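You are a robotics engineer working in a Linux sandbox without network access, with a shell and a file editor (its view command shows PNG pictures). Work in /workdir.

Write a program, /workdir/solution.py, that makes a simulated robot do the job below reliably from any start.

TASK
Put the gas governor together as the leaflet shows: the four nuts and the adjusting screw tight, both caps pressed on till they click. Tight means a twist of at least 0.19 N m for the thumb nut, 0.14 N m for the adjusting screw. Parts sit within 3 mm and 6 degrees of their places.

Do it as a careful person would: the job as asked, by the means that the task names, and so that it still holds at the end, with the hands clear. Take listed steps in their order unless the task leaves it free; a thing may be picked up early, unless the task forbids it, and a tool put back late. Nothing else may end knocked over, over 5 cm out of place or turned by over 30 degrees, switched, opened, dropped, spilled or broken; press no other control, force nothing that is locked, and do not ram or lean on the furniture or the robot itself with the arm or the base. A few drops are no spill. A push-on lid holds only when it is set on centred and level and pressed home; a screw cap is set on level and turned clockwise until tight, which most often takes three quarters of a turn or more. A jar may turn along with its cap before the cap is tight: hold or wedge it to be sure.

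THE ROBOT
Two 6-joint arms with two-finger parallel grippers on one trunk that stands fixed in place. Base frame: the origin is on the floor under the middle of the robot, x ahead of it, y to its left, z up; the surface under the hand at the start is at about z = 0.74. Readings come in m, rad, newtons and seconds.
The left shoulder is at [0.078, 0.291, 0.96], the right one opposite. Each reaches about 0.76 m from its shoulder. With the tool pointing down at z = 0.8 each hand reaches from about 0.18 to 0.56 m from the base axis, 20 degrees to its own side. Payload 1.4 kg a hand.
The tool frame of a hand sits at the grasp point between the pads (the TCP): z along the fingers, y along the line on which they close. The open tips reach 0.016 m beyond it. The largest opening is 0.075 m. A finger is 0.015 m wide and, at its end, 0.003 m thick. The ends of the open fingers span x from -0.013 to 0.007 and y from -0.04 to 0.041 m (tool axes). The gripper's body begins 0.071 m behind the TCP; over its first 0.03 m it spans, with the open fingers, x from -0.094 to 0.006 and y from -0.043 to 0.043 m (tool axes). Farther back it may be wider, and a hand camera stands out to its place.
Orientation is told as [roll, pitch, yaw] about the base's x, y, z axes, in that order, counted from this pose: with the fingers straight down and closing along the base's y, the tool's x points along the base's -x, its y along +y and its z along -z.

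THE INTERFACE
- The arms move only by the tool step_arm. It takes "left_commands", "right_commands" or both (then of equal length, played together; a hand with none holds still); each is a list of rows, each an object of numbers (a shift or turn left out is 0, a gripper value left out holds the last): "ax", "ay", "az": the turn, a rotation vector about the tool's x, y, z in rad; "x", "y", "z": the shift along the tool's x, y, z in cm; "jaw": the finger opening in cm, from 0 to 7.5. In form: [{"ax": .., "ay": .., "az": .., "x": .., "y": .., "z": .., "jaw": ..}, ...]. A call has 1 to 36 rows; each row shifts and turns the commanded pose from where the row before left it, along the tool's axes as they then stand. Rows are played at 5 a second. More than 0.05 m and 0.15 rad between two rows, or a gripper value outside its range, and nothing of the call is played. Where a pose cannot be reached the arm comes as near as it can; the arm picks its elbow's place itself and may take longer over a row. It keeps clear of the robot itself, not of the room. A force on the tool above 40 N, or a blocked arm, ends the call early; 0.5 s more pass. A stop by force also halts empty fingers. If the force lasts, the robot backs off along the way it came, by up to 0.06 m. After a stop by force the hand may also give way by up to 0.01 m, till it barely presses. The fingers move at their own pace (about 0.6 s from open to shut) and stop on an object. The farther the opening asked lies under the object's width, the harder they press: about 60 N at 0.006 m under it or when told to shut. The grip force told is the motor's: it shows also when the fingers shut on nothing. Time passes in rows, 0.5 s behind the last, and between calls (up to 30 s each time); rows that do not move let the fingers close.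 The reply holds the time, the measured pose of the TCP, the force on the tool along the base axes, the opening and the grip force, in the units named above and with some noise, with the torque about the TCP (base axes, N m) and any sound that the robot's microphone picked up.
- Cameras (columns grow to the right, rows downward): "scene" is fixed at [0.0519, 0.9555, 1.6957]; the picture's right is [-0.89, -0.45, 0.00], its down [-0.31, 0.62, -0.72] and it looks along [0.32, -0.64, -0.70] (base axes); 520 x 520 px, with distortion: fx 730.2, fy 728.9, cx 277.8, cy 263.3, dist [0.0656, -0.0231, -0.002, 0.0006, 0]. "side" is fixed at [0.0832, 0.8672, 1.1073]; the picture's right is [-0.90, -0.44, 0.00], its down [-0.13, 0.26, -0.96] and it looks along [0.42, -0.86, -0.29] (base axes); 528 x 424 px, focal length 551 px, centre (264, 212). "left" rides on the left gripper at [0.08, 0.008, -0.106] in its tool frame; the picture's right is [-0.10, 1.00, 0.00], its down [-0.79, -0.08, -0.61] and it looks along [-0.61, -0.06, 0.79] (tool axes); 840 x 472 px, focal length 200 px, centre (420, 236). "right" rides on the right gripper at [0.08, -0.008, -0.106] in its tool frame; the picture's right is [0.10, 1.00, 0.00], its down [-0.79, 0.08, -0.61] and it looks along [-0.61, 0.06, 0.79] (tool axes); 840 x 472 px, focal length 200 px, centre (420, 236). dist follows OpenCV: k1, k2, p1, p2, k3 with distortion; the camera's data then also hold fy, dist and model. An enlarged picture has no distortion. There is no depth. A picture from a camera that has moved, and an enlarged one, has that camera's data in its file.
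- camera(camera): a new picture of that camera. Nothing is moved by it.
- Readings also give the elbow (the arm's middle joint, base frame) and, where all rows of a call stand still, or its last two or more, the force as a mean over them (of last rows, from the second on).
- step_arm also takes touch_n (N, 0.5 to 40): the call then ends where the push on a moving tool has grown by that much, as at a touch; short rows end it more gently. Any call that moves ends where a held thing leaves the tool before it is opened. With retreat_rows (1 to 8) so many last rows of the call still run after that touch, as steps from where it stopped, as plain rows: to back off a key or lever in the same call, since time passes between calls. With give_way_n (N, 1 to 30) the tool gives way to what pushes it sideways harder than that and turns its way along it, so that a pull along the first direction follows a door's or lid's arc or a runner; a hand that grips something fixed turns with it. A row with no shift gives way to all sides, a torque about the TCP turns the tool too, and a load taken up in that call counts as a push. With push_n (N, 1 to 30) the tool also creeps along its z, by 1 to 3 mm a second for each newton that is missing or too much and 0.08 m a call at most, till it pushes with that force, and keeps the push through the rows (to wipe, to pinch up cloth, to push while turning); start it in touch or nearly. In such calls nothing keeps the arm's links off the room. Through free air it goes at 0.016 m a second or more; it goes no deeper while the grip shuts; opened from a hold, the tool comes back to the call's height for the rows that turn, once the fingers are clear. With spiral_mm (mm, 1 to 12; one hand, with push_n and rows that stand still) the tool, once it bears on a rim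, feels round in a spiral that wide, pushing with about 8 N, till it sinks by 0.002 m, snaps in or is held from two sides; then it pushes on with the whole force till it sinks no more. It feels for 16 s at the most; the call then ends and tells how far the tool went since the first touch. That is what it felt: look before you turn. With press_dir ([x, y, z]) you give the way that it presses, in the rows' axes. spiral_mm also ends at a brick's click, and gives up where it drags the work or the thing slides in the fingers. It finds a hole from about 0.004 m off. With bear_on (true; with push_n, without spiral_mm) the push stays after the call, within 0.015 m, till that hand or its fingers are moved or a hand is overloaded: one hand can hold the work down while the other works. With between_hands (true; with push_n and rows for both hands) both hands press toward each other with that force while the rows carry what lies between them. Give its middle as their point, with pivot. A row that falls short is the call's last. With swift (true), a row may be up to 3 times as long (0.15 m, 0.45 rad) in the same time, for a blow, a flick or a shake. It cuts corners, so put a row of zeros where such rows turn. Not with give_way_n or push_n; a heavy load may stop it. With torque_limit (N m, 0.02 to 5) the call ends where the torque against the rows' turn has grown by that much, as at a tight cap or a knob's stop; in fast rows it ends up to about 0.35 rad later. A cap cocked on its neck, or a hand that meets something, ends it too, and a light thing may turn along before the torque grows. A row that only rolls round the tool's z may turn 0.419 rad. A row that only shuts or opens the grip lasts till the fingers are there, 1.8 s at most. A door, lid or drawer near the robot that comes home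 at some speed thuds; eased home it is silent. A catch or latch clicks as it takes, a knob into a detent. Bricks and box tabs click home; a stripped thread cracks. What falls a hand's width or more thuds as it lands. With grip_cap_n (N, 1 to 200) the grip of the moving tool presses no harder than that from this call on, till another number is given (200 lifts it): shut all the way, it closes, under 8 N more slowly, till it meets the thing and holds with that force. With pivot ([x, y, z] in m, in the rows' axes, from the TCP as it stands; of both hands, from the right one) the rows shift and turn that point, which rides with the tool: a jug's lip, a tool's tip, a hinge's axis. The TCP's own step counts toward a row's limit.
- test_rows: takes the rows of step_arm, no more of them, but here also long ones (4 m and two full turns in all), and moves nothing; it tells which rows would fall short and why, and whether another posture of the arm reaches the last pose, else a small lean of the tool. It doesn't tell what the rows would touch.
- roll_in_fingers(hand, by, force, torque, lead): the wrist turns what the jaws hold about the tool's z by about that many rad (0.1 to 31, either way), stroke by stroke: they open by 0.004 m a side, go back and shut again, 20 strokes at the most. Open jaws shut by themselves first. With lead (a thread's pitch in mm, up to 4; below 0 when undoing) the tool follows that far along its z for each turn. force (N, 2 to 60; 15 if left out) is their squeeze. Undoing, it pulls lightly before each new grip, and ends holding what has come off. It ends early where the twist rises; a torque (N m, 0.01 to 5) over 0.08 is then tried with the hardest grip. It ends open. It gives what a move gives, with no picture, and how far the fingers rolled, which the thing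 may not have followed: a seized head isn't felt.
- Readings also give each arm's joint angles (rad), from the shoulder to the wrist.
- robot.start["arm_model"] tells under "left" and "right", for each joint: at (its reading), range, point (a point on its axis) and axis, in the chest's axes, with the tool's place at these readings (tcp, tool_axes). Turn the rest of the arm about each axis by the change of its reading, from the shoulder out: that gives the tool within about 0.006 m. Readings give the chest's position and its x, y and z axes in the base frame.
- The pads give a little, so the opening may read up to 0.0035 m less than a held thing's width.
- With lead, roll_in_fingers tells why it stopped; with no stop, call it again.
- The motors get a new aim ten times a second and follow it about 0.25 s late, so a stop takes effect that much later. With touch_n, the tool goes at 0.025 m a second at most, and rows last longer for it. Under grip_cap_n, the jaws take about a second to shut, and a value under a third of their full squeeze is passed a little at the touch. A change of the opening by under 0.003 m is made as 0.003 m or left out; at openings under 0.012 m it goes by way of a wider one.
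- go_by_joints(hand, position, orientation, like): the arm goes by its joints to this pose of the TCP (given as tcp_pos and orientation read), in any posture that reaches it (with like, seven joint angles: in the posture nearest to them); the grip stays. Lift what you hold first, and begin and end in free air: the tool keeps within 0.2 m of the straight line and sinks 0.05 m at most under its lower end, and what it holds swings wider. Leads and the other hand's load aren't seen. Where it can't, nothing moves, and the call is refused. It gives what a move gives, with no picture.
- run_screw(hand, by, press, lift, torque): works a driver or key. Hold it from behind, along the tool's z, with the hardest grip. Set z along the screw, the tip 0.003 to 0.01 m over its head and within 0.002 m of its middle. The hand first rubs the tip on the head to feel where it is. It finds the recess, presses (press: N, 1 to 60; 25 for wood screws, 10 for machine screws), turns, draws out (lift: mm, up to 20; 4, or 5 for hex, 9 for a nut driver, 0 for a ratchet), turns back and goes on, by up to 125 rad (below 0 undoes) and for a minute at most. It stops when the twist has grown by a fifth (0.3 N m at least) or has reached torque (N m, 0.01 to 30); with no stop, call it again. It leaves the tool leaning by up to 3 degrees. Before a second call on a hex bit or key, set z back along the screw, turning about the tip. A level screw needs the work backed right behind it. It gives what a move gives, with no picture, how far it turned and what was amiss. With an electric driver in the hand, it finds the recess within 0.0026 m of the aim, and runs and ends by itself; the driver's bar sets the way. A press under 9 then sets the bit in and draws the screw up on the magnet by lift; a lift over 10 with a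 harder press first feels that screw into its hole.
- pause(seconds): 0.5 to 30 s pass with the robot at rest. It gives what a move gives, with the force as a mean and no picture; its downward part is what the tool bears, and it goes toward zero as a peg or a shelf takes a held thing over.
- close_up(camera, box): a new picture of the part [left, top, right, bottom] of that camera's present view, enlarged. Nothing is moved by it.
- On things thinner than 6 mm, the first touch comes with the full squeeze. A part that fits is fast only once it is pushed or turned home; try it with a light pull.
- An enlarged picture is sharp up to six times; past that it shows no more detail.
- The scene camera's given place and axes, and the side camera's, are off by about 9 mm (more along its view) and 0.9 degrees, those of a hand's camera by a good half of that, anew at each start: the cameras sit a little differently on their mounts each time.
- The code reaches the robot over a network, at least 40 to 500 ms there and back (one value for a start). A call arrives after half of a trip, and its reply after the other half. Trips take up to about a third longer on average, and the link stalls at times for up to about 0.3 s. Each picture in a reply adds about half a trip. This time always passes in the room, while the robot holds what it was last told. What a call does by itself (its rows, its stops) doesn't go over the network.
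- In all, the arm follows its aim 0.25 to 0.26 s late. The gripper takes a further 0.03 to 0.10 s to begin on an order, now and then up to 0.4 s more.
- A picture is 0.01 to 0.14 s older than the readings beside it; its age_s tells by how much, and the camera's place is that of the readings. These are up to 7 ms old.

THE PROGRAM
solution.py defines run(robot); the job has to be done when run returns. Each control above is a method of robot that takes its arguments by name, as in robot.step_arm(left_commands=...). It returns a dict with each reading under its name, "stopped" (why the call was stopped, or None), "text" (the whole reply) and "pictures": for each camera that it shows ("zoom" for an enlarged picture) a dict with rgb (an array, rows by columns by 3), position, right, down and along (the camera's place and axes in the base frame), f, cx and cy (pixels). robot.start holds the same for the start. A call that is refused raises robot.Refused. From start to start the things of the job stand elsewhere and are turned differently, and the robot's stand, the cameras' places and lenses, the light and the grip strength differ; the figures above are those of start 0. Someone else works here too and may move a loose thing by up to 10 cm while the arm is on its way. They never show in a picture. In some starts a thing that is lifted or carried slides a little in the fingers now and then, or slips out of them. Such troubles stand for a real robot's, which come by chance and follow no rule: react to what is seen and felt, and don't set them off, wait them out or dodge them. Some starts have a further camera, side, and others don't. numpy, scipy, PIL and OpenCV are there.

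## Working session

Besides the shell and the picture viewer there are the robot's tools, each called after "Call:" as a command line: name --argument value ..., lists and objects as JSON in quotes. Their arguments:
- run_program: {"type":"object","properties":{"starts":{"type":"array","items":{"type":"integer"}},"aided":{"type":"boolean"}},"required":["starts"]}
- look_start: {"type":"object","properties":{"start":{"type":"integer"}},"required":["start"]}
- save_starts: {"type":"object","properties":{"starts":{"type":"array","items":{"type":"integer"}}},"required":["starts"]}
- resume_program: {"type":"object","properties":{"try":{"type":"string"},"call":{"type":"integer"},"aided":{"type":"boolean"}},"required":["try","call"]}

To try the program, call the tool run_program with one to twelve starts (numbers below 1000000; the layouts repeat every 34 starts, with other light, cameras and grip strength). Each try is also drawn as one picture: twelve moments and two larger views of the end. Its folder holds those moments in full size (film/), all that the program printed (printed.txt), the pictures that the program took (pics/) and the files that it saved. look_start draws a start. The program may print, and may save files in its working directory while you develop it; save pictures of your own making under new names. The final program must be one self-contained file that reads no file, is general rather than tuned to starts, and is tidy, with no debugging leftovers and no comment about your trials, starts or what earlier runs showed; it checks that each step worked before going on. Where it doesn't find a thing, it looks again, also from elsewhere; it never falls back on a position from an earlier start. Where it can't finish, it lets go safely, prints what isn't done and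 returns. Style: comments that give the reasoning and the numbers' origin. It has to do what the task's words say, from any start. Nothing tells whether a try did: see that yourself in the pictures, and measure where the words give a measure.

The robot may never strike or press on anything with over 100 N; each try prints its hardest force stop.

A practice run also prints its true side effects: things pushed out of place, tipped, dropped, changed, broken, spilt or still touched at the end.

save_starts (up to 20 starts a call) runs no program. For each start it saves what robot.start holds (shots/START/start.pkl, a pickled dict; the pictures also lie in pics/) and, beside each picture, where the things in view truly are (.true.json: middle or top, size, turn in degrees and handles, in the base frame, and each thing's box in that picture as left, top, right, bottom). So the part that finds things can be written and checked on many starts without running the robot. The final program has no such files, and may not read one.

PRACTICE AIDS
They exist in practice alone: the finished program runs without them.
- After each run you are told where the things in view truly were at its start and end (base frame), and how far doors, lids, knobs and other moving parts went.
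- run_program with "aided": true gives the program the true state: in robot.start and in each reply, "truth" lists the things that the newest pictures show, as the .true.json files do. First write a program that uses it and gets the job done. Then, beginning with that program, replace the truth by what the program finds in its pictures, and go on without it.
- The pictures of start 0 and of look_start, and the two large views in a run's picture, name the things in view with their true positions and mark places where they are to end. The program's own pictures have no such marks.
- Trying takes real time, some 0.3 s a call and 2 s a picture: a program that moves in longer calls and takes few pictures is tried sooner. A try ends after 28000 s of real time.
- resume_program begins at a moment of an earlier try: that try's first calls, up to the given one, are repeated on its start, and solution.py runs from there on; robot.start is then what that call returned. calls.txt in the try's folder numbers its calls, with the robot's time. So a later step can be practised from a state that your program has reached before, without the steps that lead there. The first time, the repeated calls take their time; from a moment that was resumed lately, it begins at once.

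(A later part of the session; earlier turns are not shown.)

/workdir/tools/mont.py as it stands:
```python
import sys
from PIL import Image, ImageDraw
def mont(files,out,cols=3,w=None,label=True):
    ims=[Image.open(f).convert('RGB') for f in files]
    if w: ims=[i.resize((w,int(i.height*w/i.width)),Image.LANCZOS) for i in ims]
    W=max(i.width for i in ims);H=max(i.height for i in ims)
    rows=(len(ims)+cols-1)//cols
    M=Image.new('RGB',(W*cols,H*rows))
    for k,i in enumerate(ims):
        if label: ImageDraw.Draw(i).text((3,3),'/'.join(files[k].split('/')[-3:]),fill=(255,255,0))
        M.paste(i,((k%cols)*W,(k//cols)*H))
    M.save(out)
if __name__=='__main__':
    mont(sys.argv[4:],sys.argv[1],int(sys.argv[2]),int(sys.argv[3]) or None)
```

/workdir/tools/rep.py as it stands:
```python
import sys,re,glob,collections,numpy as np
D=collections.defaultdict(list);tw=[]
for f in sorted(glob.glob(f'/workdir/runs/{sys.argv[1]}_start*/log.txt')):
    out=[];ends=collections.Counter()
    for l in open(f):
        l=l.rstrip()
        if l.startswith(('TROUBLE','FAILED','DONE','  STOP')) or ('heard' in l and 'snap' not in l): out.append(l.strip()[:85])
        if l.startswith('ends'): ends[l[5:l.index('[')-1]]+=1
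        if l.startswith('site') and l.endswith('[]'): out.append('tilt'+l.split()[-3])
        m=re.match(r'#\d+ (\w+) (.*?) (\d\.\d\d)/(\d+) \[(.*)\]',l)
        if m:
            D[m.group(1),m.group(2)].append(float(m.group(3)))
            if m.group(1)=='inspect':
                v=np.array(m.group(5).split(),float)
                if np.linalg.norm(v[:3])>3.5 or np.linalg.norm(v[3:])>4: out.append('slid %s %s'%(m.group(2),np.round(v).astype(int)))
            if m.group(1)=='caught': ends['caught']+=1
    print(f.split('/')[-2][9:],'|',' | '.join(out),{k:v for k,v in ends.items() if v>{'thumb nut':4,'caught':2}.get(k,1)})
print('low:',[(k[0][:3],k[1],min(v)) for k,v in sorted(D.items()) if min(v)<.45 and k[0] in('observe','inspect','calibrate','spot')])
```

Call:
run_program --starts '[194,196,200,170,172,174,176,178,180,182,184,186]' --aided true

```text
start 194: the program ran to its end; ended at 1963 s after 1404 calls; force stops 0; side effects: none; picture: runs/067_start194/film.png
truly, at the start (base frame, m): governor body middle [0.39, 0.018, 0.775], turned -59.0 degrees; filter ring middle [0.197, 0.456, 0.756], turned -123.0 degrees; valve spindle middle [0.268, 0.367, 0.762], turned 47.0 degrees; diaphragm middle [0.321, 0.572, 0.75], turned 154.0 degrees; spring middle [0.238, 0.126, 0.759], turned -90.0 degrees; spring button middle [0.412, 0.318, 0.747], turned -47.0 degrees; governor cover middle [0.537, 0.185, 0.775], turned -63.0 degrees; thumb nut middle [0.208, 0.068, 0.746], turned -143.0 degrees; thumb nut middle [0.61, -0.076, 0.746], turned 95.0 degrees; thumb nut middle [0.661, 0.059, 0.746], turned 109.0 degrees; thumb nut middle [0.439, 0.274, 0.746], turned -157.0 degrees; adjusting screw middle [0.411, 0.142, 0.752], turned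 -77.0 degrees; dust cap middle [0.493, -0.055, 0.753], turned 132.0 degrees; test point cap middle [0.215, 0.372, 0.749], turned 82.0 degrees; governor leaflet middle [0.59, 0.41, 0.873], turned -41.0 degrees
truly, at the end (base frame, m): governor body middle [0.389, 0.014, 0.775], turned -61.0 degrees; filter ring middle [0.389, 0.015, 0.768], turned -156.0 degrees; valve spindle middle [0.39, 0.014, 0.774], turned -14.0 degrees; diaphragm middle [0.389, 0.014, 0.796], turned 119.0 degrees; spring middle [0.389, 0.014, 0.819], turned -58.0 degrees; spring button middle [0.389, 0.014, 0.84], turned -48.0 degrees; governor cover middle [0.389, 0.014, 0.823], turned -62.0 degrees; thumb nut middle [0.442, -0.001, 0.8], turned 106.0 degrees; thumb nut middle [0.374, -0.039, 0.8], turned -21.0 degrees; thumb nut middle [0.405, 0.067, 0.8], turned 144.0 degrees; thumb nut middle [0.336, 0.03, 0.8], turned 30.0 degrees; adjusting screw middle [0.389, 0.014, 0.861], turned -94.0 degrees; dust cap middle [0.389, 0.014, 0.864], turned 165.0 degrees; test point cap middle [0.42, -0.042, 0.792], turned 127.0 degrees; governor leaflet middle [0.59, 0.41, 0.873], turned -41.0 degrees; parts bin middle [0.269, 0.75, 0.8], turned -49.0 degrees

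start 196: the program ran to its end; ended at 1808 s after 1418 calls; force stops 0; side effects: none; picture: runs/067_start196/film.png
truly, at the start (base frame, m): governor body middle [0.349, -0.011, 0.775], turned -37.0 degrees; filter ring middle [0.626, -0.013, 0.756], turned -155.0 degrees; valve spindle middle [0.46, -0.145, 0.762], turned 118.0 degrees; diaphragm middle [0.615, 0.162, 0.75], turned 28.0 degrees; spring middle [0.405, 0.063, 0.759], turned -76.0 degrees; spring button middle [0.488, -0.259, 0.747], turned 92.0 degrees; governor cover middle [0.366, -0.382, 0.775], turned -53.0 degrees; thumb nut middle [0.218, -0.25, 0.746], turned -11.0 degrees; thumb nut middle [0.533, -0.157, 0.746], turned 61.0 degrees; thumb nut middle [0.561, -0.257, 0.746], turned 102.0 degrees; thumb nut middle [0.433, -0.103, 0.746], turned -19.0 degrees; adjusting screw middle [0.147, -0.462, 0.752], turned -103.0 degrees; dust cap middle [0.402, -0.231, 0.753], turned -41.0 degrees; test point cap middle [0.543, -0.092, 0.749], turned -132.0 degrees; governor leaflet middle [0.648, -0.386, 0.873], turned -136.0 degrees; parts bin middle [0.396, -0.622, 0.8], turned -133.0 degrees
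truly, at the end (base frame, m): governor body middle [0.349, -0.01, 0.775], turned -38.0 degrees; filter ring middle [0.349, -0.01, 0.768], turned -136.0 degrees; valve spindle middle [0.349, -0.01, 0.774], turned 144.0 degrees; diaphragm middle [0.35, -0.01, 0.796], turned 52.0 degrees; spring middle [0.349, -0.01, 0.819], turned -92.0 degrees; spring button middle [0.349, -0.01, 0.84], turned 118.0 degrees; governor cover middle [0.35, -0.01, 0.823], turned -38.0 degrees; thumb nut middle [0.404, -0.004, 0.8], turned 50.0 degrees; thumb nut middle [0.343, 0.044, 0.8], turned -163.0 degrees; thumb nut middle [0.356, -0.065, 0.8], turned 29.0 degrees; thumb nut middle [0.295, -0.017, 0.8], turned 97.0 degrees; adjusting screw middle [0.35, -0.01, 0.861], turned 20.0 degrees; dust cap middle [0.35, -0.011, 0.865], turned -4.0 degrees; test point cap middle [0.4, -0.05, 0.792], turned -88.0 degrees; parts bin middle [0.396, -0.622, 0.8], turned -133.0 degrees; governor leaflet middle [0.648, -0.386, 0.873], turned -136.0 degrees

start 200: the program ran to its end; ended at 3298 s after 1912 calls; force stops 0; side effects: none; picture: runs/067_start200/film.png
truly, at the start (base frame, m): governor body middle [0.404, 0.208, 0.775], turned 174.0 degrees; filter ring middle [0.218, 0.191, 0.756], turned 120.0 degrees; valve spindle middle [0.456, 0.559, 0.762], turned -87.0 degrees; diaphragm middle [0.389, 0.385, 0.75], turned -34.0 degrees; spring middle [0.5, 0.507, 0.759], turned 147.0 degrees; spring button middle [0.429, 0.501, 0.747], turned 52.0 degrees; governor cover middle [0.48, 0.06, 0.775], turned -180.0 degrees; thumb nut middle [0.317, -0.095, 0.746], turned 174.0 degrees; thumb nut middle [0.548, -0.136, 0.746], turned -14.0 degrees; thumb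 nut middle [0.381, -0.062, 0.746], turned 52.0 degrees; thumb nut middle [0.247, -0.074, 0.746], turned 117.0 degrees; adjusting screw middle [0.465, -0.071, 0.752], turned 161.0 degrees; dust cap middle [0.367, 0.093, 0.753], turned -145.0 degrees; test point cap middle [0.293, 0.112, 0.749], turned -171.0 degrees; governor leaflet middle [0.717, 0.21, 0.873], turned -90.0 degrees
truly, at the end (base frame, m): governor body middle [0.374, 0.225, 0.775], turned -27.0 degrees; filter ring middle [0.373, 0.225, 0.768], turned -178.0 degrees; valve spindle middle [0.374, 0.225, 0.774], turned -67.0 degrees; diaphragm middle [0.374, 0.225, 0.796], turned 63.0 degrees; spring middle [0.373, 0.225, 0.819], turned -167.0 degrees; spring button middle [0.374, 0.226, 0.84], turned -81.0 degrees; governor cover middle [0.374, 0.226, 0.823], turned 63.0 degrees; thumb nut middle [0.357, 0.278, 0.8], turned 101.0 degrees; thumb nut middle [0.391, 0.173, 0.8], turned -32.0 degrees; thumb nut middle [0.321, 0.208, 0.8], turned 42.0 degrees; thumb nut middle [0.426, 0.242, 0.8], turned 169.0 degrees; adjusting screw middle [0.374, 0.226, 0.861], turned -93.0 degrees; dust cap middle [0.374, 0.226, 0.864], turned -127.0 degrees; test point cap middle [0.431, 0.196, 0.792], turned -160.0 degrees

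start 170: the program ran to its end; ended at 2133 s after 1582 calls; force stops 0; side effects: none; picture: runs/067_start170/film.png
truly, at the start (base frame, m): governor body middle [0.5, 0.113, 0.775], turned -97.0 degrees; filter ring middle [0.297, 0.059, 0.756], turned 43.0 degrees; valve spindle middle [0.408, 0.408, 0.762], turned 124.0 degrees; diaphragm middle [0.504, 0.297, 0.75], turned 113.0 degrees; spring middle [0.367, 0.097, 0.759], turned -91.0 degrees; spring button middle [0.373, 0.141, 0.747], turned -89.0 degrees; governor cover middle [0.47, -0.093, 0.775], turned -90.0 degrees; thumb nut middle [0.613, 0.149, 0.746], turned 26.0 degrees; thumb nut middle [0.446, -0.003, 0.746], turned 119.0 degrees; thumb nut middle [0.546, -0.19, 0.746], turned 40.0 degrees; thumb nut middle [0.622, 0.092, 0.746], turned 66.0 degrees; adjusting screw middle [0.351, -0.039, 0.752], turned 51.0 degrees; dust cap middle [0.37, -0.223, 0.753], turned -128.0 degrees; test point cap middle [0.483, 0.474, 0.749], turned 118.0 degrees
truly, at the end (base frame, m): governor body middle [0.312, -0.04, 0.775], turned -1.0 degrees; filter ring middle [0.312, -0.039, 0.768], turned 27.0 degrees; valve spindle middle [0.312, -0.04, 0.774], turned 54.0 degrees; diaphragm middle [0.312, -0.04, 0.796], turned 89.0 degrees; spring middle [0.311, -0.04, 0.819], turned -79.0 degrees; spring button middle [0.312, -0.04, 0.84], turned -115.0 degrees; governor cover middle [0.313, -0.04, 0.823], turned -91.0 degrees; thumb nut middle [0.273, -0.079, 0.8], turned -130.0 degrees; thumb nut middle [0.352, -0.002, 0.8], turned 38.0 degrees; thumb nut middle [0.274, -0.001, 0.8], turned -147.0 degrees; thumb nut middle [0.351, -0.08, 0.8], turned 38.0 degrees; adjusting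 screw middle [0.313, -0.04, 0.861], turned 74.0 degrees; dust cap middle [0.313, -0.04, 0.864], turned -99.0 degrees; test point cap middle [0.376, -0.041, 0.792], turned 141.0 degrees; swirl disc middle [0.445, 0.72, 0.791], turned -90.0 degrees; swirl disc rest middle [0.445, 0.72, 0.745], turned -90.0 degrees

start 172: the program ran to its end; ended at 2630 s after 1383 calls; force stops 0; side effects: none; picture: runs/067_start172/film.png
truly, at the start (base frame, m): governor body middle [0.487, 0.187, 0.775], turned -75.0 degrees; filter ring middle [0.258, 0.111, 0.756], turned -16.0 degrees; valve spindle middle [0.381, 0.211, 0.762], turned -169.0 degrees; diaphragm middle [0.518, 0.366, 0.75], turned 58.0 degrees; spring middle [0.418, 0.311, 0.759], turned 38.0 degrees; spring button middle [0.472, 0.488, 0.747], turned -24.0 degrees; governor cover middle [0.494, 0.004, 0.775], turned 39.0 degrees; thumb nut middle [0.305, -0.092, 0.746], turned -124.0 degrees; thumb nut middle [0.292, 0.398, 0.746], turned -112.0 degrees; thumb nut middle [0.293, 0.249, 0.746], turned -174.0 degrees; thumb nut middle [0.371, -0.036, 0.746], turned -164.0 degrees; adjusting screw middle [0.397, -0.221, 0.752], turned 154.0 degrees; dust cap middle [0.408, -0.148, 0.753], turned -19.0 degrees; test point cap middle [0.401, 0.504, 0.749], turned 107.0 degrees; governor leaflet middle [0.713, 0.175, 0.873], turned -87.0 degrees
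truly, at the end (base frame, m): governor body middle [0.329, 0.041, 0.775], turned 44.0 degrees; filter ring middle [0.328, 0.041, 0.768], turned -47.0 degrees; valve spindle middle [0.329, 0.041, 0.774], turned 155.0 degrees; diaphragm middle [0.329, 0.041, 0.796], turned -46.0 degrees; spring middle [0.329, 0.041, 0.819], turned -16.0 degrees; spring button middle [0.329, 0.04, 0.84], turned -101.0 degrees; governor cover middle [0.329, 0.041, 0.823], turned 134.0 degrees; thumb nut middle [0.273, 0.042, 0.8], turned -60.0 degrees; thumb nut middle [0.327, -0.014, 0.8], turned 102.0 degrees; thumb nut middle [0.33, 0.096, 0.8], turned -147.0 degrees; thumb nut middle [0.384, 0.04, 0.8], turned -77.0 degrees; adjusting screw middle [0.329, 0.041, 0.861], turned -167.0 degrees; dust cap middle [0.329, 0.04, 0.865], turned 9.0 degrees; test point cap middle [0.374, 0.085, 0.793], turned 119.0 degrees; swirl disc middle [0.395, 0.82, 0.791], turned -90.0 degrees

start 174: the program ran to its end; ended at 1861 s after 1389 calls; force stops 0; side effects: none; picture: runs/067_start174/film.png
truly, at the start (base frame, m): governor body middle [0.441, 0.26, 0.775], turned -91.0 degrees; filter ring middle [0.55, 0.287, 0.756], turned -154.0 degrees; valve spindle middle [0.55, 0.473, 0.762], turned -130.0 degrees; diaphragm middle [0.292, 0.179, 0.75], turned 156.0 degrees; spring middle [0.358, 0.445, 0.759], turned -105.0 degrees; spring button middle [0.25, 0.312, 0.747], turned -68.0 degrees; governor cover middle [0.594, 0.102, 0.775], turned -84.0 degrees; thumb nut middle [0.621, 0.208, 0.746], turned -51.0 degrees; thumb nut middle [0.43, -0.071, 0.746], turned 168.0 degrees; thumb nut middle [0.559, -0.151, 0.746], turned 110.0 degrees; thumb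 nut middle [0.476, 0.02, 0.746], turned 31.0 degrees; adjusting screw middle [0.616, -0.055, 0.752], turned 38.0 degrees; dust cap middle [0.431, 0.126, 0.753], turned 125.0 degrees; test point cap middle [0.38, 0.38, 0.749], turned -104.0 degrees
truly, at the end (base frame, m): governor body middle [0.441, 0.261, 0.775], turned -92.0 degrees; filter ring middle [0.44, 0.261, 0.768], turned -71.0 degrees; valve spindle middle [0.441, 0.261, 0.774], turned -159.0 degrees; diaphragm middle [0.441, 0.261, 0.796], turned 179.0 degrees; spring middle [0.44, 0.261, 0.819], turned -142.0 degrees; spring button middle [0.441, 0.261, 0.84], turned -98.0 degrees; governor cover middle [0.441, 0.261, 0.823], turned -91.0 degrees; thumb nut middle [0.481, 0.299, 0.8], turned 5.0 degrees; thumb nut middle [0.403, 0.301, 0.8], turned 16.0 degrees; thumb nut middle [0.401, 0.223, 0.8], turned 43.0 degrees; thumb nut middle [0.479, 0.221, 0.8], turned 90.0 degrees; adjusting screw middle [0.441, 0.261, 0.861], turned 109.0 degrees; dust cap middle [0.441, 0.261, 0.864], turned 143.0 degrees; test point cap middle [0.439, 0.197, 0.792], turned 148.0 degrees

start 176: the program ran to its end; ended at 2291 s after 1486 calls; force stops 0; side effects: none; picture: runs/067_start176/film.png
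truly, at the start (base frame, m): governor body middle [0.506, 0.139, 0.775], turned 8.0 degrees; filter ring middle [0.563, 0.264, 0.756], turned 160.0 degrees; valve spindle middle [0.536, 0.339, 0.762], turned 54.0 degrees; diaphragm middle [0.352, 0.22, 0.75], turned -12.0 degrees; spring middle [0.438, 0.38, 0.759], turned 162.0 degrees; spring button middle [0.471, 0.308, 0.747], turned 57.0 degrees; governor cover middle [0.498, -0.145, 0.775], turned 80.0 degrees; thumb nut middle [0.625, 0.065, 0.746], turned 18.0 degrees; thumb nut middle [0.569, -0.263, 0.746], turned 119.0 degrees; thumb nut middle [0.404, -0.038, 0.746], turned -108.0 degrees; thumb nut middle [0.538, 0.023, 0.746], turned -43.0 degrees; adjusting screw middle [0.656, -0.066, 0.752], turned -123.0 degrees; dust cap middle [0.484, -0.317, 0.753], turned 2.0 degrees; test point cap middle [0.642, 0.021, 0.749], turned -160.0 degrees
truly, at the end (base frame, m): governor body middle [0.348, 0.023, 0.775], turned -8.0 degrees; filter ring middle [0.347, 0.023, 0.768], turned -144.0 degrees; valve spindle middle [0.347, 0.023, 0.774], turned 68.0 degrees; diaphragm middle [0.348, 0.023, 0.796], turned -8.0 degrees; spring middle [0.348, 0.023, 0.819], turned 95.0 degrees; spring button middle [0.348, 0.023, 0.84], turned 1.0 degrees; governor cover middle [0.348, 0.023, 0.823], turned 82.0 degrees; thumb nut middle [0.381, -0.021, 0.8], turned -50.0 degrees; thumb nut middle [0.314, 0.067, 0.8], turned -61.0 degrees; thumb nut middle [0.392, 0.056, 0.8], turned 176.0 degrees; thumb nut middle [0.304, -0.011, 0.8], turned -150.0 degrees; adjusting screw middle [0.348, 0.023, 0.861], turned -97.0 degrees; dust cap middle [0.348, 0.023, 0.864], turned 53.0 degrees; test point cap middle [0.411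, 0.014, 0.792], turned -142.0 degrees; swirl disc middle [0.495, 0.72, 0.791], turned -90.0 degrees; swirl disc rest middle [0.495, 0.72, 0.745], turned -90.0 degrees

start 178: the program ran to its end; ended at 2428 s after 1600 calls; force stops 0; side effects: none; picture: runs/067_start178/film.png
truly, at the start (base frame, m): governor body middle [0.4, 0.416, 0.775], turned -32.0 degrees; filter ring middle [0.313, 0.202, 0.756], turned -93.0 degrees; valve spindle middle [0.268, 0.447, 0.762], turned 121.0 degrees; diaphragm middle [0.602, 0.477, 0.75], turned 75.0 degrees; spring middle [0.305, 0.276, 0.759], turned 86.0 degrees; spring button middle [0.33, 0.545, 0.747], turned 18.0 degrees; governor cover middle [0.502, -0.109, 0.775], turned 177.0 degrees; thumb nut middle [0.565, 0.072, 0.746], turned -32.0 degrees; thumb nut middle [0.552, 0.231, 0.746], turned -131.0 degrees; thumb nut middle [0.479, 0.077, 0.746], turned 119.0 degrees; thumb nut middle [0.395, 0.195, 0.746], turned 68.0 degrees; adjusting screw middle [0.342, 0.019, 0.752], turned -177.0 degrees; dust cap middle [0.387, -0.11, 0.753], turned -9.0 degrees; test point cap middle [0.542, 0.329, 0.749], turned 24.0 degrees
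truly, at the end (base frame, m): governor body middle [0.401, 0.411, 0.775], turned 17.0 degrees; filter ring middle [0.401, 0.411, 0.768], turned -54.0 degrees; valve spindle middle [0.4, 0.411, 0.774], turned 102.0 degrees; diaphragm middle [0.401, 0.411, 0.796], turned 107.0 degrees; spring middle [0.401, 0.411, 0.819], turned 115.0 degrees; spring button middle [0.401, 0.411, 0.84], turned -9.0 degrees; governor cover middle [0.401, 0.411, 0.823], turned -73.0 degrees; thumb nut middle [0.449, 0.385, 0.8], turned -74.0 degrees; thumb nut middle [0.352, 0.436, 0.8], turned 59.0 degrees; thumb nut middle [0.375, 0.362, 0.8], turned -150.0 degrees; thumb nut middle [0.426, 0.459, 0.8], turned 117.0 degrees; adjusting screw middle [0.401, 0.411, 0.861], turned -114.0 degrees; dust cap middle [0.401, 0.411, 0.864], turned 79.0 degrees; test point cap middle [0.462, 0.43, 0.792], turned 128.0 degrees

start 180: the program ran to its end; ended at 1857 s after 1362 calls; force stops 0; side effects: none; picture: runs/067_start180/film.png
truly, at the start (base frame, m): governor body middle [0.503, 0.026, 0.775], turned -94.0 degrees; filter ring middle [0.384, 0.135, 0.756], turned 174.0 degrees; valve spindle middle [0.533, 0.137, 0.762], turned -20.0 degrees; diaphragm middle [0.454, 0.332, 0.75], turned 36.0 degrees; spring middle [0.612, 0.24, 0.759], turned 48.0 degrees; spring button middle [0.282, 0.13, 0.747], turned 30.0 degrees; governor cover middle [0.535, -0.286, 0.775], turned -64.0 degrees; thumb nut middle [0.334, 0.031, 0.746], turned -120.0 degrees; thumb nut middle [0.563, -0.177, 0.746], turned 54.0 degrees; thumb nut middle [0.53, -0.104, 0.746], turned -147.0 degrees; thumb nut middle [0.391, -0.181, 0.746], turned 116.0 degrees; adjusting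 screw middle [0.309, -0.217, 0.752], turned -130.0 degrees; dust cap middle [0.41, -0.095, 0.753], turned 24.0 degrees; test point cap middle [0.56, 0.279, 0.749], turned -29.0 degrees; swirl disc middle [0.445, 0.67, 0.791], turned -90.0 degrees; swirl disc rest middle [0.445, 0.67, 0.745], turned -90.0 degrees
truly, at the end (base frame, m): governor body middle [0.347, 0.018, 0.775], turned -1.0 degrees; filter ring middle [0.347, 0.018, 0.768], turned 152.0 degrees; valve spindle middle [0.347, 0.018, 0.774], turned 54.0 degrees; diaphragm middle [0.347, 0.018, 0.796], turned -2.0 degrees; spring middle [0.348, 0.018, 0.819], turned 4.0 degrees; spring button middle [0.348, 0.018, 0.84], turned -11.0 degrees; governor cover middle [0.348, 0.019, 0.823], turned 88.0 degrees; thumb nut middle [0.387, 0.056, 0.8], turned -142.0 degrees; thumb nut middle [0.385, -0.022, 0.8], turned 84.0 degrees; thumb nut middle [0.309, 0.058, 0.8], turned 16.0 degrees; thumb nut middle [0.307, -0.02, 0.8], turned 98.0 degrees; adjusting screw middle [0.348, 0.019, 0.861], turned -98.0 degrees; dust cap middle [0.348, 0.019, 0.864], turned 74.0 degrees; test point cap middle [0.411, 0.016, 0.792], turned 77.0 degrees; swirl disc middle [0.445, 0.67, 0.791], turned -90.0 degrees; swirl disc rest middle [0.445, 0.67, 0.745], turned -90.0 degrees

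start 182: the program ran to its end; ended at 2139 s after 1488 calls; force stops 0; side effects: none; picture: runs/067_start182/film.png
truly, at the start (base frame, m): governor body middle [0.656, 0.026, 0.775], turned -71.0 degrees; filter ring middle [0.474, 0.124, 0.756], turned 72.0 degrees; valve spindle middle [0.577, 0.228, 0.762], turned -171.0 degrees; diaphragm middle [0.341, 0.329, 0.75], turned -129.0 degrees; spring middle [0.338, 0.103, 0.759], turned -164.0 degrees; spring button middle [0.515, 0.297, 0.747], turned -172.0 degrees; governor cover middle [0.405, -0.046, 0.775], turned 111.0 degrees; thumb nut middle [0.45, 0.265, 0.746], turned -46.0 degrees; thumb nut middle [0.303, 0.037, 0.746], turned -55.0 degrees; thumb nut middle [0.484, -0.14, 0.746], turned -119.0 degrees; thumb nut middle [0.575, -0.071, 0.746], turned -49.0 degrees; adjusting screw middle [0.663, -0.168, 0.752], turned -19.0 degrees; dust cap middle [0.598, -0.145, 0.753], turned 148.0 degrees; test point cap middle [0.223, 0.21, 0.749], turned -58.0 degrees; swirl disc middle [0.053, 0.506, 0.791], turned -45.0 degrees; parts bin middle [0.41, 0.608, 0.8], turned -49.0 degrees
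truly, at the end (base frame, m): governor body middle [0.366, -0.006, 0.775], turned 1.0 degrees; filter ring middle [0.367, -0.005, 0.768], turned 43.0 degrees; valve spindle middle [0.367, -0.005, 0.774], turned 144.0 degrees; diaphragm middle [0.367, -0.005, 0.796], turned -89.0 degrees; spring middle [0.366, -0.005, 0.819], turned 163.0 degrees; spring button middle [0.367, -0.005, 0.84], turned -164.0 degrees; governor cover middle [0.366, -0.006, 0.823], turned 91.0 degrees; thumb nut middle [0.328, -0.045, 0.8], turned 164.0 degrees; thumb nut middle [0.405, 0.034, 0.8], turned -1.0 degrees; thumb nut middle [0.327, 0.033, 0.8], turned -53.0 degrees; thumb nut middle [0.406, -0.044, 0.8], turned -139.0 degrees; adjusting screw middle [0.366, -0.006, 0.861], turned 13.0 degrees; dust cap middle [0.366, -0.006, 0.864], turned 176.0 degrees; test point cap middle [0.43, -0.005, 0.792], turned -129.0 degrees; swirl disc middle [0.053, 0.506, 0.791], turned -45.0 degrees; parts bin middle [0.41, 0.608, 0.8], turned -49.0 degrees

start 184: the program ran to its end; ended at 2144 s after 1553 calls; force stops 0; side effects: none; picture: runs/067_start184/film.png
truly, at the start (base frame, m): governor body middle [0.602, 0.126, 0.775], turned -39.0 degrees; filter ring middle [0.383, 0.338, 0.756], turned -31.0 degrees; valve spindle middle [0.499, 0.297, 0.762], turned 8.0 degrees; diaphragm middle [0.42, -0.057, 0.75], turned 17.0 degrees; spring middle [0.438, 0.185, 0.759], turned -165.0 degrees; spring button middle [0.532, -0.018, 0.747], turned -67.0 degrees; governor cover middle [0.575, -0.167, 0.775], turned -67.0 degrees; thumb nut middle [0.718, -0.31, 0.746], turned 104.0 degrees; thumb nut middle [0.442, 0.038, 0.746], turned 16.0 degrees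; thumb nut middle [0.443, -0.292, 0.746], turned 98.0 degrees; thumb nut middle [0.661, -0.057, 0.746], turned 104.0 degrees; adjusting screw middle [0.382, -0.248, 0.752], turned -111.0 degrees; dust cap middle [0.555, -0.333, 0.753], turned -40.0 degrees; test point cap middle [0.341, 0.098, 0.749], turned 78.0 degrees; swirl disc middle [0.545, 0.62, 0.791], turned -90.0 degrees; swirl disc rest middle [0.545, 0.62, 0.745], turned -90.0 degrees
truly, at the end (base frame, m): governor body middle [0.393, 0.456, 0.775], turned 25.0 degrees; filter ring middle [0.393, 0.456, 0.768], turned -15.0 degrees; valve spindle middle [0.392, 0.456, 0.774], turned 62.0 degrees; diaphragm middle [0.393, 0.456, 0.796], turned -155.0 degrees; spring middle [0.392, 0.455, 0.819], turned -125.0 degrees; spring button middle [0.392, 0.456, 0.84], turned 14.0 degrees; governor cover middle [0.393, 0.456, 0.823], turned 25.0 degrees; thumb nut middle [0.445, 0.437, 0.8], turned 154.0 degrees; thumb nut middle [0.412, 0.508, 0.8], turned 161.0 degrees; thumb nut middle [0.341, 0.475, 0.8], turned 175.0 degrees; thumb nut middle [0.374, 0.404, 0.8], turned 60.0 degrees; adjusting screw middle [0.393, 0.456, 0.861], turned -8.0 degrees; dust cap middle [0.393, 0.456, 0.864], turned 180.0 degrees; test point cap middle [0.451, 0.483, 0.792], turned 139.0 degrees; swirl disc middle [0.545, 0.62, 0.791], turned -90.0 degrees; swirl disc rest middle [0.545, 0.62, 0.745], turned -90.0 degrees

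start 186: the program ran to its end; ended at 2160 s after 1507 calls; force stops 0; side effects: none; picture: runs/067_start186/film.png
truly, at the start (base frame, m): governor body middle [0.575, -0.03, 0.775], turned 170.0 degrees; filter ring middle [0.553, 0.184, 0.756], turned -93.0 degrees; valve spindle middle [0.441, 0.169, 0.762], turned 67.0 degrees; diaphragm middle [0.378, 0.008, 0.75], turned -94.0 degrees; spring middle [0.653, 0.077, 0.759], turned -59.0 degrees; spring button middle [0.585, 0.083, 0.747], turned 172.0 degrees; governor cover middle [0.536, -0.213, 0.775], turned 96.0 degrees; thumb nut middle [0.323, -0.197, 0.746], turned -53.0 degrees; thumb nut middle [0.397, -0.144, 0.746], turned -145.0 degrees; thumb nut middle [0.409, -0.089, 0.746], turned -137.0 degrees; thumb nut middle [0.337, -0.147, 0.746], turned -154.0 degrees; adjusting screw middle [0.617, -0.298, 0.752], turned -89.0 degrees; dust cap middle [0.448, -0.38, 0.753], turned -30.0 degrees; test point cap middle [0.525, 0.136, 0.749], turned -160.0 degrees; swirl disc middle [0.495, 0.62, 0.791], turned -90.0 degrees; swirl disc rest middle [0.495, 0.62, 0.745], turned -90.0 degrees
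truly, at the end (base frame, m): governor body middle [0.444, -0.248, 0.775], turned 7.0 degrees; filter ring middle [0.444, -0.248, 0.768], turned -169.0 degrees; valve spindle middle [0.444, -0.248, 0.774], turned -4.0 degrees; diaphragm middle [0.444, -0.248, 0.796], turned -84.0 degrees; spring middle [0.444, -0.248, 0.819], turned -117.0 degrees; spring button middle [0.444, -0.248, 0.84], turned 114.0 degrees; governor cover middle [0.445, -0.248, 0.823], turned 97.0 degrees; thumb nut middle [0.479, -0.204, 0.8], turned -86.0 degrees; thumb nut middle [0.401, -0.213, 0.8], turned -87.0 degrees; thumb nut middle [0.488, -0.282, 0.8], turned 118.0 degrees; thumb nut middle [0.41, -0.291, 0.8], turned 57.0 degrees; adjusting screw middle [0.445, -0.248, 0.861], turned -108.0 degrees; dust cap middle [0.445, -0.248, 0.864], turned -5.0 degrees; test point cap middle [0.508, -0.24, 0.792], turned 135.0 degrees; swirl disc middle [0.495, 0.62, 0.791], turned -90.0 degrees; swirl disc rest middle [0.495, 0.62, 0.745], turned -90.0 degrees
```

```bash
cd /workdir && python3 tools/rep.py 067 | cut -c1-260; grep -h "DONE\|FAILED" runs/067_*/log.txt
```

```text
170 | tilt0 | slid body [6 0 4 1 6 0] | STOP t1207 stopped in row 5 (right hand): the held thing left the tool; the commanded | TROUBLE the thumb nut is not in the fingers 1207.9 | >> t1489 heard: thud | STOP t1489 stopped in row 5 (left hand): the held thing 
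172 | tilt0 | TROUBLE the thumb nut is not where it was 1604.7 | DONE 2620.8 real 2195 {}
174 | TROUBLE the spring button is not where it was 493.4 | DONE 1855.2 real 1807 {'filter ring': 2}
176 | TROUBLE the thumb nut is not where it was 274.6 | tilt0 | slid body [4 0 2 0 4 1] | DONE 2282.5 real 1989 {}
178 | tilt0 | >> t712 heard: thud | STOP t712 stopped in row 4 (right hand): the held thing left the tool; the commanded  | TROUBLE the cover is not in the fingers 713.1 | >> t1142 heard: thud | STOP t1142 stopped in row 5 (left hand): the held thing left the 
180 | tilt12 | DONE 1849.1 real 1792 {}
182 | tilt48 | slid body [-3  2 -2  1  0  2] | DONE 2131.6 real 1889 {'filter ring': 2}
184 | tilt30 | TROUBLE the cover is not where it was 603.9 | DONE 2138.9 real 2040 {}
186 | tilt37 | slid body [-3  0  5 -1 -7  0] | slid filter ring [ 2  0  7  0 -2  0] | slid spring [-1  0  0  0  5  0] | DONE 2154.2 real 1909 {}
194 | TROUBLE the diaphragm is not where it was 307.7 | DONE 1954.2 real 1907 {}
196 | DONE 1800.6 real 1845 {'filter ring': 2}
200 | tilt0 | STOP t303 stopped in row 20 (left hand): the held thing left the tool; the commanded  | TROUBLE the body is not in the fingers 304.2 | TROUBLE the valve spindle is not where it was 466.6 | STOP t874 stopped in row 4 (left hand): the held thing le
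low: [('ins', 'body', 0.17), ('ins', 'diaphragm', 0.42), ('ins', 'spring button', 0.39), ('obs', 'body', 0.35), ('obs', 'cover', 0.11), ('obs', 'diaphragm', 0.06), ('obs', 'spring', 0.44), ('obs', 'spring button', 0.02), ('obs', 'thumb nut', 0.02), ('spo', 'bo
DONE 2126.0 real 1996
DONE 2620.8 real 2195
DONE 1855.2 real 1807
DONE 2282.5 real 1989
DONE 2423.3 real 2044
DONE 1849.1 real 1792
DONE 2131.6 real 1889
DONE 2138.9 real 2040
DONE 2154.2 real 1909
DONE 1954.2 real 1907
DONE 1800.6 real 1845
DONE 3289.7 real 2388
```

```bash
cd /workdir && for s in 170 172 178 200; do echo "== $s"; grep "STEP\|TROUBLE\|shift\|site\|surveyed\|thud\|righted\|caught.*diaph" runs/067_start$s/log.txt | cut -c1-75 | tr '\n' '|' | sed 's/  */ /g' | cut -c1-2600; echo; done
```

```text
== 170
surveyed 239.3 [('body', [502.0, 112.0]), ('filter ring', [303.0, 61.0]), (|site [312.00 -44.00 740.00] 0 left 0 35 ['adjusting screw']|shift adjusting screw [354.42 -37.67] [ 320.00 -155.00] 0 0 right 0|site [312.00 -44.00 740.00] 0 left 0 35 []|STEP filter ring 333.8|STEP valve spindle 391.1|STEP diaphragm 458.8|#72 caught diaphragm 0.66/326 [ 3.35 -0.37 68.90 0.70]|#74 caught diaphragm 0.12/323 [-8.74 5.03 69.82 0.26]|STEP spring 565.2|STEP spring button 616.3|STEP cover 670.6|STEP thumb nut 757.8|STEP thumb nut 960.7|shift thumb nut [614.25 147.53] [470.00 190.00] 0 0 left 37|STEP thumb nut 1177.2|TROUBLE the thumb nut is not in the fingers 1207.9|surveyed 1277.8 [('thumb nut', [624.0, 91.0]), ('dust cap', [371.0, -225.0]|STEP thumb nut 1277.8|STEP thumb nut 1461.0|shift thumb nut [624.16 90.88] [260.00 70.00] 0 0 left 43| >> t1489 heard: thud|TROUBLE the thumb nut is not in the fingers 1490.5|surveyed 1557.6 [('dust cap', [371.0, -225.0]), ('test point cap', [481.0, |STEP thumb nut 1557.6|shift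 thumb nut [582.24 43.02] [ 454.70 -163.67] 180 103 right 46|TROUBLE the thumb nut is not in the fingers 1594.8|surveyed 1666.6 [('dust cap', [371.0, -225.0]), ('test point cap', [481.0, |STEP thumb nut 1666.6|STEP adjusting screw 1854.6|STEP test point cap 1968.1|STEP dust cap 2044.9|

== 172
surveyed 275.4 [('body', [487.0, 186.0]), ('filter ring', [255.0, 111.0]), |site [324.00 40.00 740.00] 45 left 0 35 ['thumb nut']|shift thumb nut [370.93 -34.13] [245.00 -80.00] 0 0 right 0|site [324.00 40.00 740.00] 45 left 0 35 []|STEP filter ring 392.5|STEP valve spindle 483.6|STEP diaphragm 576.5|#72 caught diaphragm 0.69/307 [-0.61 -4.05 70.14 0.35]|#74 caught diaphragm 0.14/326 [-0.19 10.06 69.91 0.35]|STEP spring 708.2|STEP spring button 790.2|STEP cover 863.1|shift cover [493.89 2.07] [ 500.00 -200.00] 0 0 right 22|STEP thumb nut 1041.3|STEP thumb nut 1380.8|STEP thumb nut 1590.7|TROUBLE the thumb nut is not where it was 1604.7|surveyed 1705.1 [('thumb nut', [304.0, -90.0]), ('adjusting screw', [394.0,|STEP thumb nut 1705.1|STEP thumb nut 1990.5|STEP adjusting screw 2234.8|STEP test point cap 2414.8|STEP dust cap 2515.0|

== 178
surveyed 214.5 [('body', [401.0, 417.0]), ('filter ring', [313.0, 200.0]), |site [396.00 412.00 740.00] 18 left 0 59 []|STEP filter ring 262.4|STEP valve spindle 329.6|STEP diaphragm 401.8|shift diaphragm [604.42 476.24] [455.00 280.00] 0 0 left 30|#69 caught diaphragm 0.64/308 [ 3.50 0.70 69.55 0.30]|#71 caught diaphragm 0.14/331 [-11.36 0.02 69.92 0.50]|STEP spring 551.9|STEP spring button 619.0|STEP cover 681.1|shift cover [ 504.81 -109.78] [290.00 -65.00] 0 0 right 12| >> t712 heard: thud|TROUBLE the cover is not in the fingers 713.1|surveyed 783.2 [('thumb nut', [555.0, 229.0]), ('thumb nut', [395.0, 193.0]|STEP cover 783.2|shift cover [503.67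 -99.72] [290.00 -65.00] 0 0 right 12|STEP thumb nut 927.0|STEP thumb nut 1109.9| >> t1142 heard: thud|TROUBLE the thumb nut is not in the fingers 1143.5|surveyed 1214.8 [('thumb nut', [555.0, 229.0]), ('thumb nut', [567.0, 69.0]|STEP thumb nut 1214.8|shift thumb nut [458.18 78.63] [423.50 91.15] 180 103 left -31|shift thumb nut [421.95 91.29] [289.01 71.08] 90 13 right 46|TROUBLE the thumb nut has moved 1275.9|STEP thumb nut 1275.9|shift thumb nut [425.46 102.64] [289.25 83.74] 90 13 right -31|#147 righted thumb nut 0.64/140 0.6695772217232602|STEP thumb nut 1559.8|STEP thumb nut 1805.3|shift thumb nut [566.68 68.52] [440.00 115.00] 0 0 left 30|STEP adjusting screw 2056.6|STEP test point cap 2206.8|STEP dust cap 2299.6|shift dust cap [ 390.30 -111.17] [320.00 -35.00] 0 0 right 0|

== 200
surveyed 252.8 [('body', [405.0, 207.0]), ('filter ring', [218.0, 189.0]), |site [396.00 220.00 740.00] -13 left 0 59 []|TROUBLE the body is not in the fingers 304.2|surveyed 383.6 [('filter ring', [218.0, 189.0]), ('valve spindle', [456.0, |STEP filter ring 383.6|STEP valve spindle 458.0|TROUBLE the valve spindle is not where it was 466.6|surveyed 554.0 [('valve spindle', [401.0, 642.0]), ('diaphragm', [389.0, 38|STEP valve spindle 554.0|STEP diaphragm 648.8|#64 caught diaphragm 0.66/306 [-0.88 4.29 69.82 0.32]|#66 caught diaphragm 0.15/321 [-0.37 -9.46 69.90 0.38]|STEP spring 769.3|STEP spring button 844.7|TROUBLE the spring button is not in the fingers 875.8|surveyed 964.8 [('cover', [479.0, 58.0]), ('thumb nut', [549.0, -137.0]), (|STEP spring button 964.8|shift spring button [344.56 380.24] [342.99 382.94] 180 103 left -31|shift spring button [339.36 387.16] [333.39 384.50] 90 13 left -31|#95 righted spring button 0.75/116 0.7880584129906367|STEP cover 1136.2|STEP thumb nut 1248.9|STEP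 thumb nut 1442.4| >> t1481 heard: thud|TROUBLE the thumb nut is not in the fingers 1482.6|surveyed 1563.5 [('thumb nut', [549.0, -137.0]), ('thumb nut', [381.0, -63.|STEP thumb nut 1563.5|shift thumb nut [312.16 -81.30] [302.31 -85.73] 180 103 right -31|shift thumb nut [305.32 -88.30] [304.33 -96.30] 90 13 right -31|TROUBLE the thumb nut is not in the fingers 1648.0|surveyed 1749.2 [('thumb nut', [549.0, -137.0]), ('thumb nut', [381.0, -63.|STEP thumb nut 1749.2|shift thumb nut [ 257.88 -114.98] [ 272.26 -115.71] 180 103 right -31|shift thumb nut [ 267.70 -115.79] [ 274.37 -111.32] 90 13 right -31| >> t1844 heard: thud|TROUBLE the thumb nut is not in the fingers 1845.5|surveyed 1926.9 [('thumb nut', [549.0, -137.0]), ('thumb nut', [381.0, -63.|STEP thumb nut 1926.9|STEP thumb nut 2215.2|shift thumb nut [ 247.91 -180.95] [ 301.24 -160.09] 180 103 right -31|shift thumb nut [ 295.27 -161.65] [ 304.13 -156.18] 90 13 right -31|TROUBLE the thumb nut is not in the fingers 2312.3|surveyed 2397.4 [('thumb nut', [549.0, -137.0]), ('adjusting screw', [467.0|STEP thumb nut 2397.4|STEP thumb nut 2646.1|shift thumb nut [ 548.65 -137.28] [365.00 10.00] 0 0 right 37|STEP adjusting screw 2896.8|shift adjusting screw [467.09 -71.39] [350.00 -5.00] 0 0 right 0|STEP test point cap 3102.0|STEP dust cap 3195.3|
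```

Call:
resume_program --try "063_start30" --call 1469 --aided true

```text
start 30: the program ran to its end; ended at 2778 s after 482 calls; force stops 0; side effects: none; picture: runs/068_start30/film.png
truly, at the start (base frame, m): governor body middle [0.404, 0.208, 0.775], turned 174.0 degrees; filter ring middle [0.218, 0.191, 0.756], turned 120.0 degrees; valve spindle middle [0.456, 0.559, 0.762], turned -87.0 degrees; diaphragm middle [0.389, 0.385, 0.75], turned -34.0 degrees; spring middle [0.5, 0.507, 0.759], turned 147.0 degrees; spring button middle [0.429, 0.501, 0.747], turned 52.0 degrees; governor cover middle [0.48, 0.06, 0.775], turned -180.0 degrees; thumb nut middle [0.317, -0.095, 0.746], turned 174.0 degrees; thumb nut middle [0.548, -0.136, 0.746], turned -14.0 degrees; thumb nut middle [0.381, -0.062, 0.746], turned 52.0 degrees; thumb nut middle [0.247, -0.074, 0.746], turned 117.0 degrees; adjusting screw middle [0.465, -0.071, 0.752], turned 161.0 degrees; dust cap middle [0.367, 0.093, 0.753], turned -145.0 degrees; test point cap middle [0.293, 0.112, 0.749], turned -171.0 degrees; governor leaflet middle [0.717, 0.21, 0.873], turned -90.0 degrees
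truly, at the end (base frame, m): governor body middle [0.397, 0.222, 0.775], turned -14.0 degrees; filter ring middle [0.396, 0.223, 0.768], turned -167.0 degrees; valve spindle middle [0.396, 0.223, 0.774], turned 53.0 degrees; diaphragm middle [0.397, 0.223, 0.796], turned -14.0 degrees; spring middle [0.397, 0.223, 0.819], turned -153.0 degrees; spring button middle [0.396, 0.223, 0.84], turned 6.0 degrees; governor cover middle [0.397, 0.223, 0.823], turned 76.0 degrees; thumb nut middle [0.349, 0.194, 0.8], turned 25.0 degrees; thumb nut middle [0.425, 0.175, 0.8], turned -17.0 degrees; thumb nut middle [0.368, 0.27, 0.8], turned -121.0 degrees; thumb nut middle [0.444, 0.251, 0.8], turned -133.0 degrees; adjusting screw middle [0.397, 0.223, 0.861], turned -87.0 degrees; dust cap middle [0.397, 0.223, 0.864], turned -96.0 degrees; test point cap middle [0.459, 0.207, 0.792], turned -147.0 degrees
```

```bash
cd /workdir && ls view pics | head -40; ls runs | head -12; ls runs/001*/pics runs/002*/pics 2>/dev/null | head -40
```

```text
pics:

view:
a.jpg
a.png
b.png
m.jpg
map.png
002_start0
003_start0
004_start0
005_start0
006_start0
007_start0
008_start1
008_start13
008_start19
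008_start7
009_start1
009_start13
runs/002_start0/pics:
000_left.json
000_left.png
000_right.json
000_right.png
000_scene.json
000_scene.png
000_side.json
000_side.png
001_zoom.json
001_zoom.png
002_zoom.json
002_zoom.png
003_zoom.json
003_zoom.png
004_zoom.json
004_zoom.png
005_zoom.json
005_zoom.png
006_zoom.json
006_zoom.png
007_zoom.json
007_zoom.png
008_zoom.json
008_zoom.png
```

```bash
cd /workdir && python3 tools/mont.py /tmp/m.jpg 4 400 runs/002_start0/pics/*_zoom.png && ls runs/003_start0/pics | head -30
```

```text
000_left.json
000_left.png
000_right.json
000_right.png
000_scene.json
000_scene.png
000_side.json
000_side.png
001_zoom.json
001_zoom.png
002_zoom.json
002_zoom.png
003_zoom.json
003_zoom.png
004_zoom.json
004_zoom.png
005_zoom.json
005_zoom.png
006_zoom.json
006_zoom.png
007_zoom.json
007_zoom.png
008_zoom.json
008_zoom.png
009_zoom.json
009_zoom.png
010_zoom.json
010_zoom.png
011_zoom.json
011_zoom.png
```

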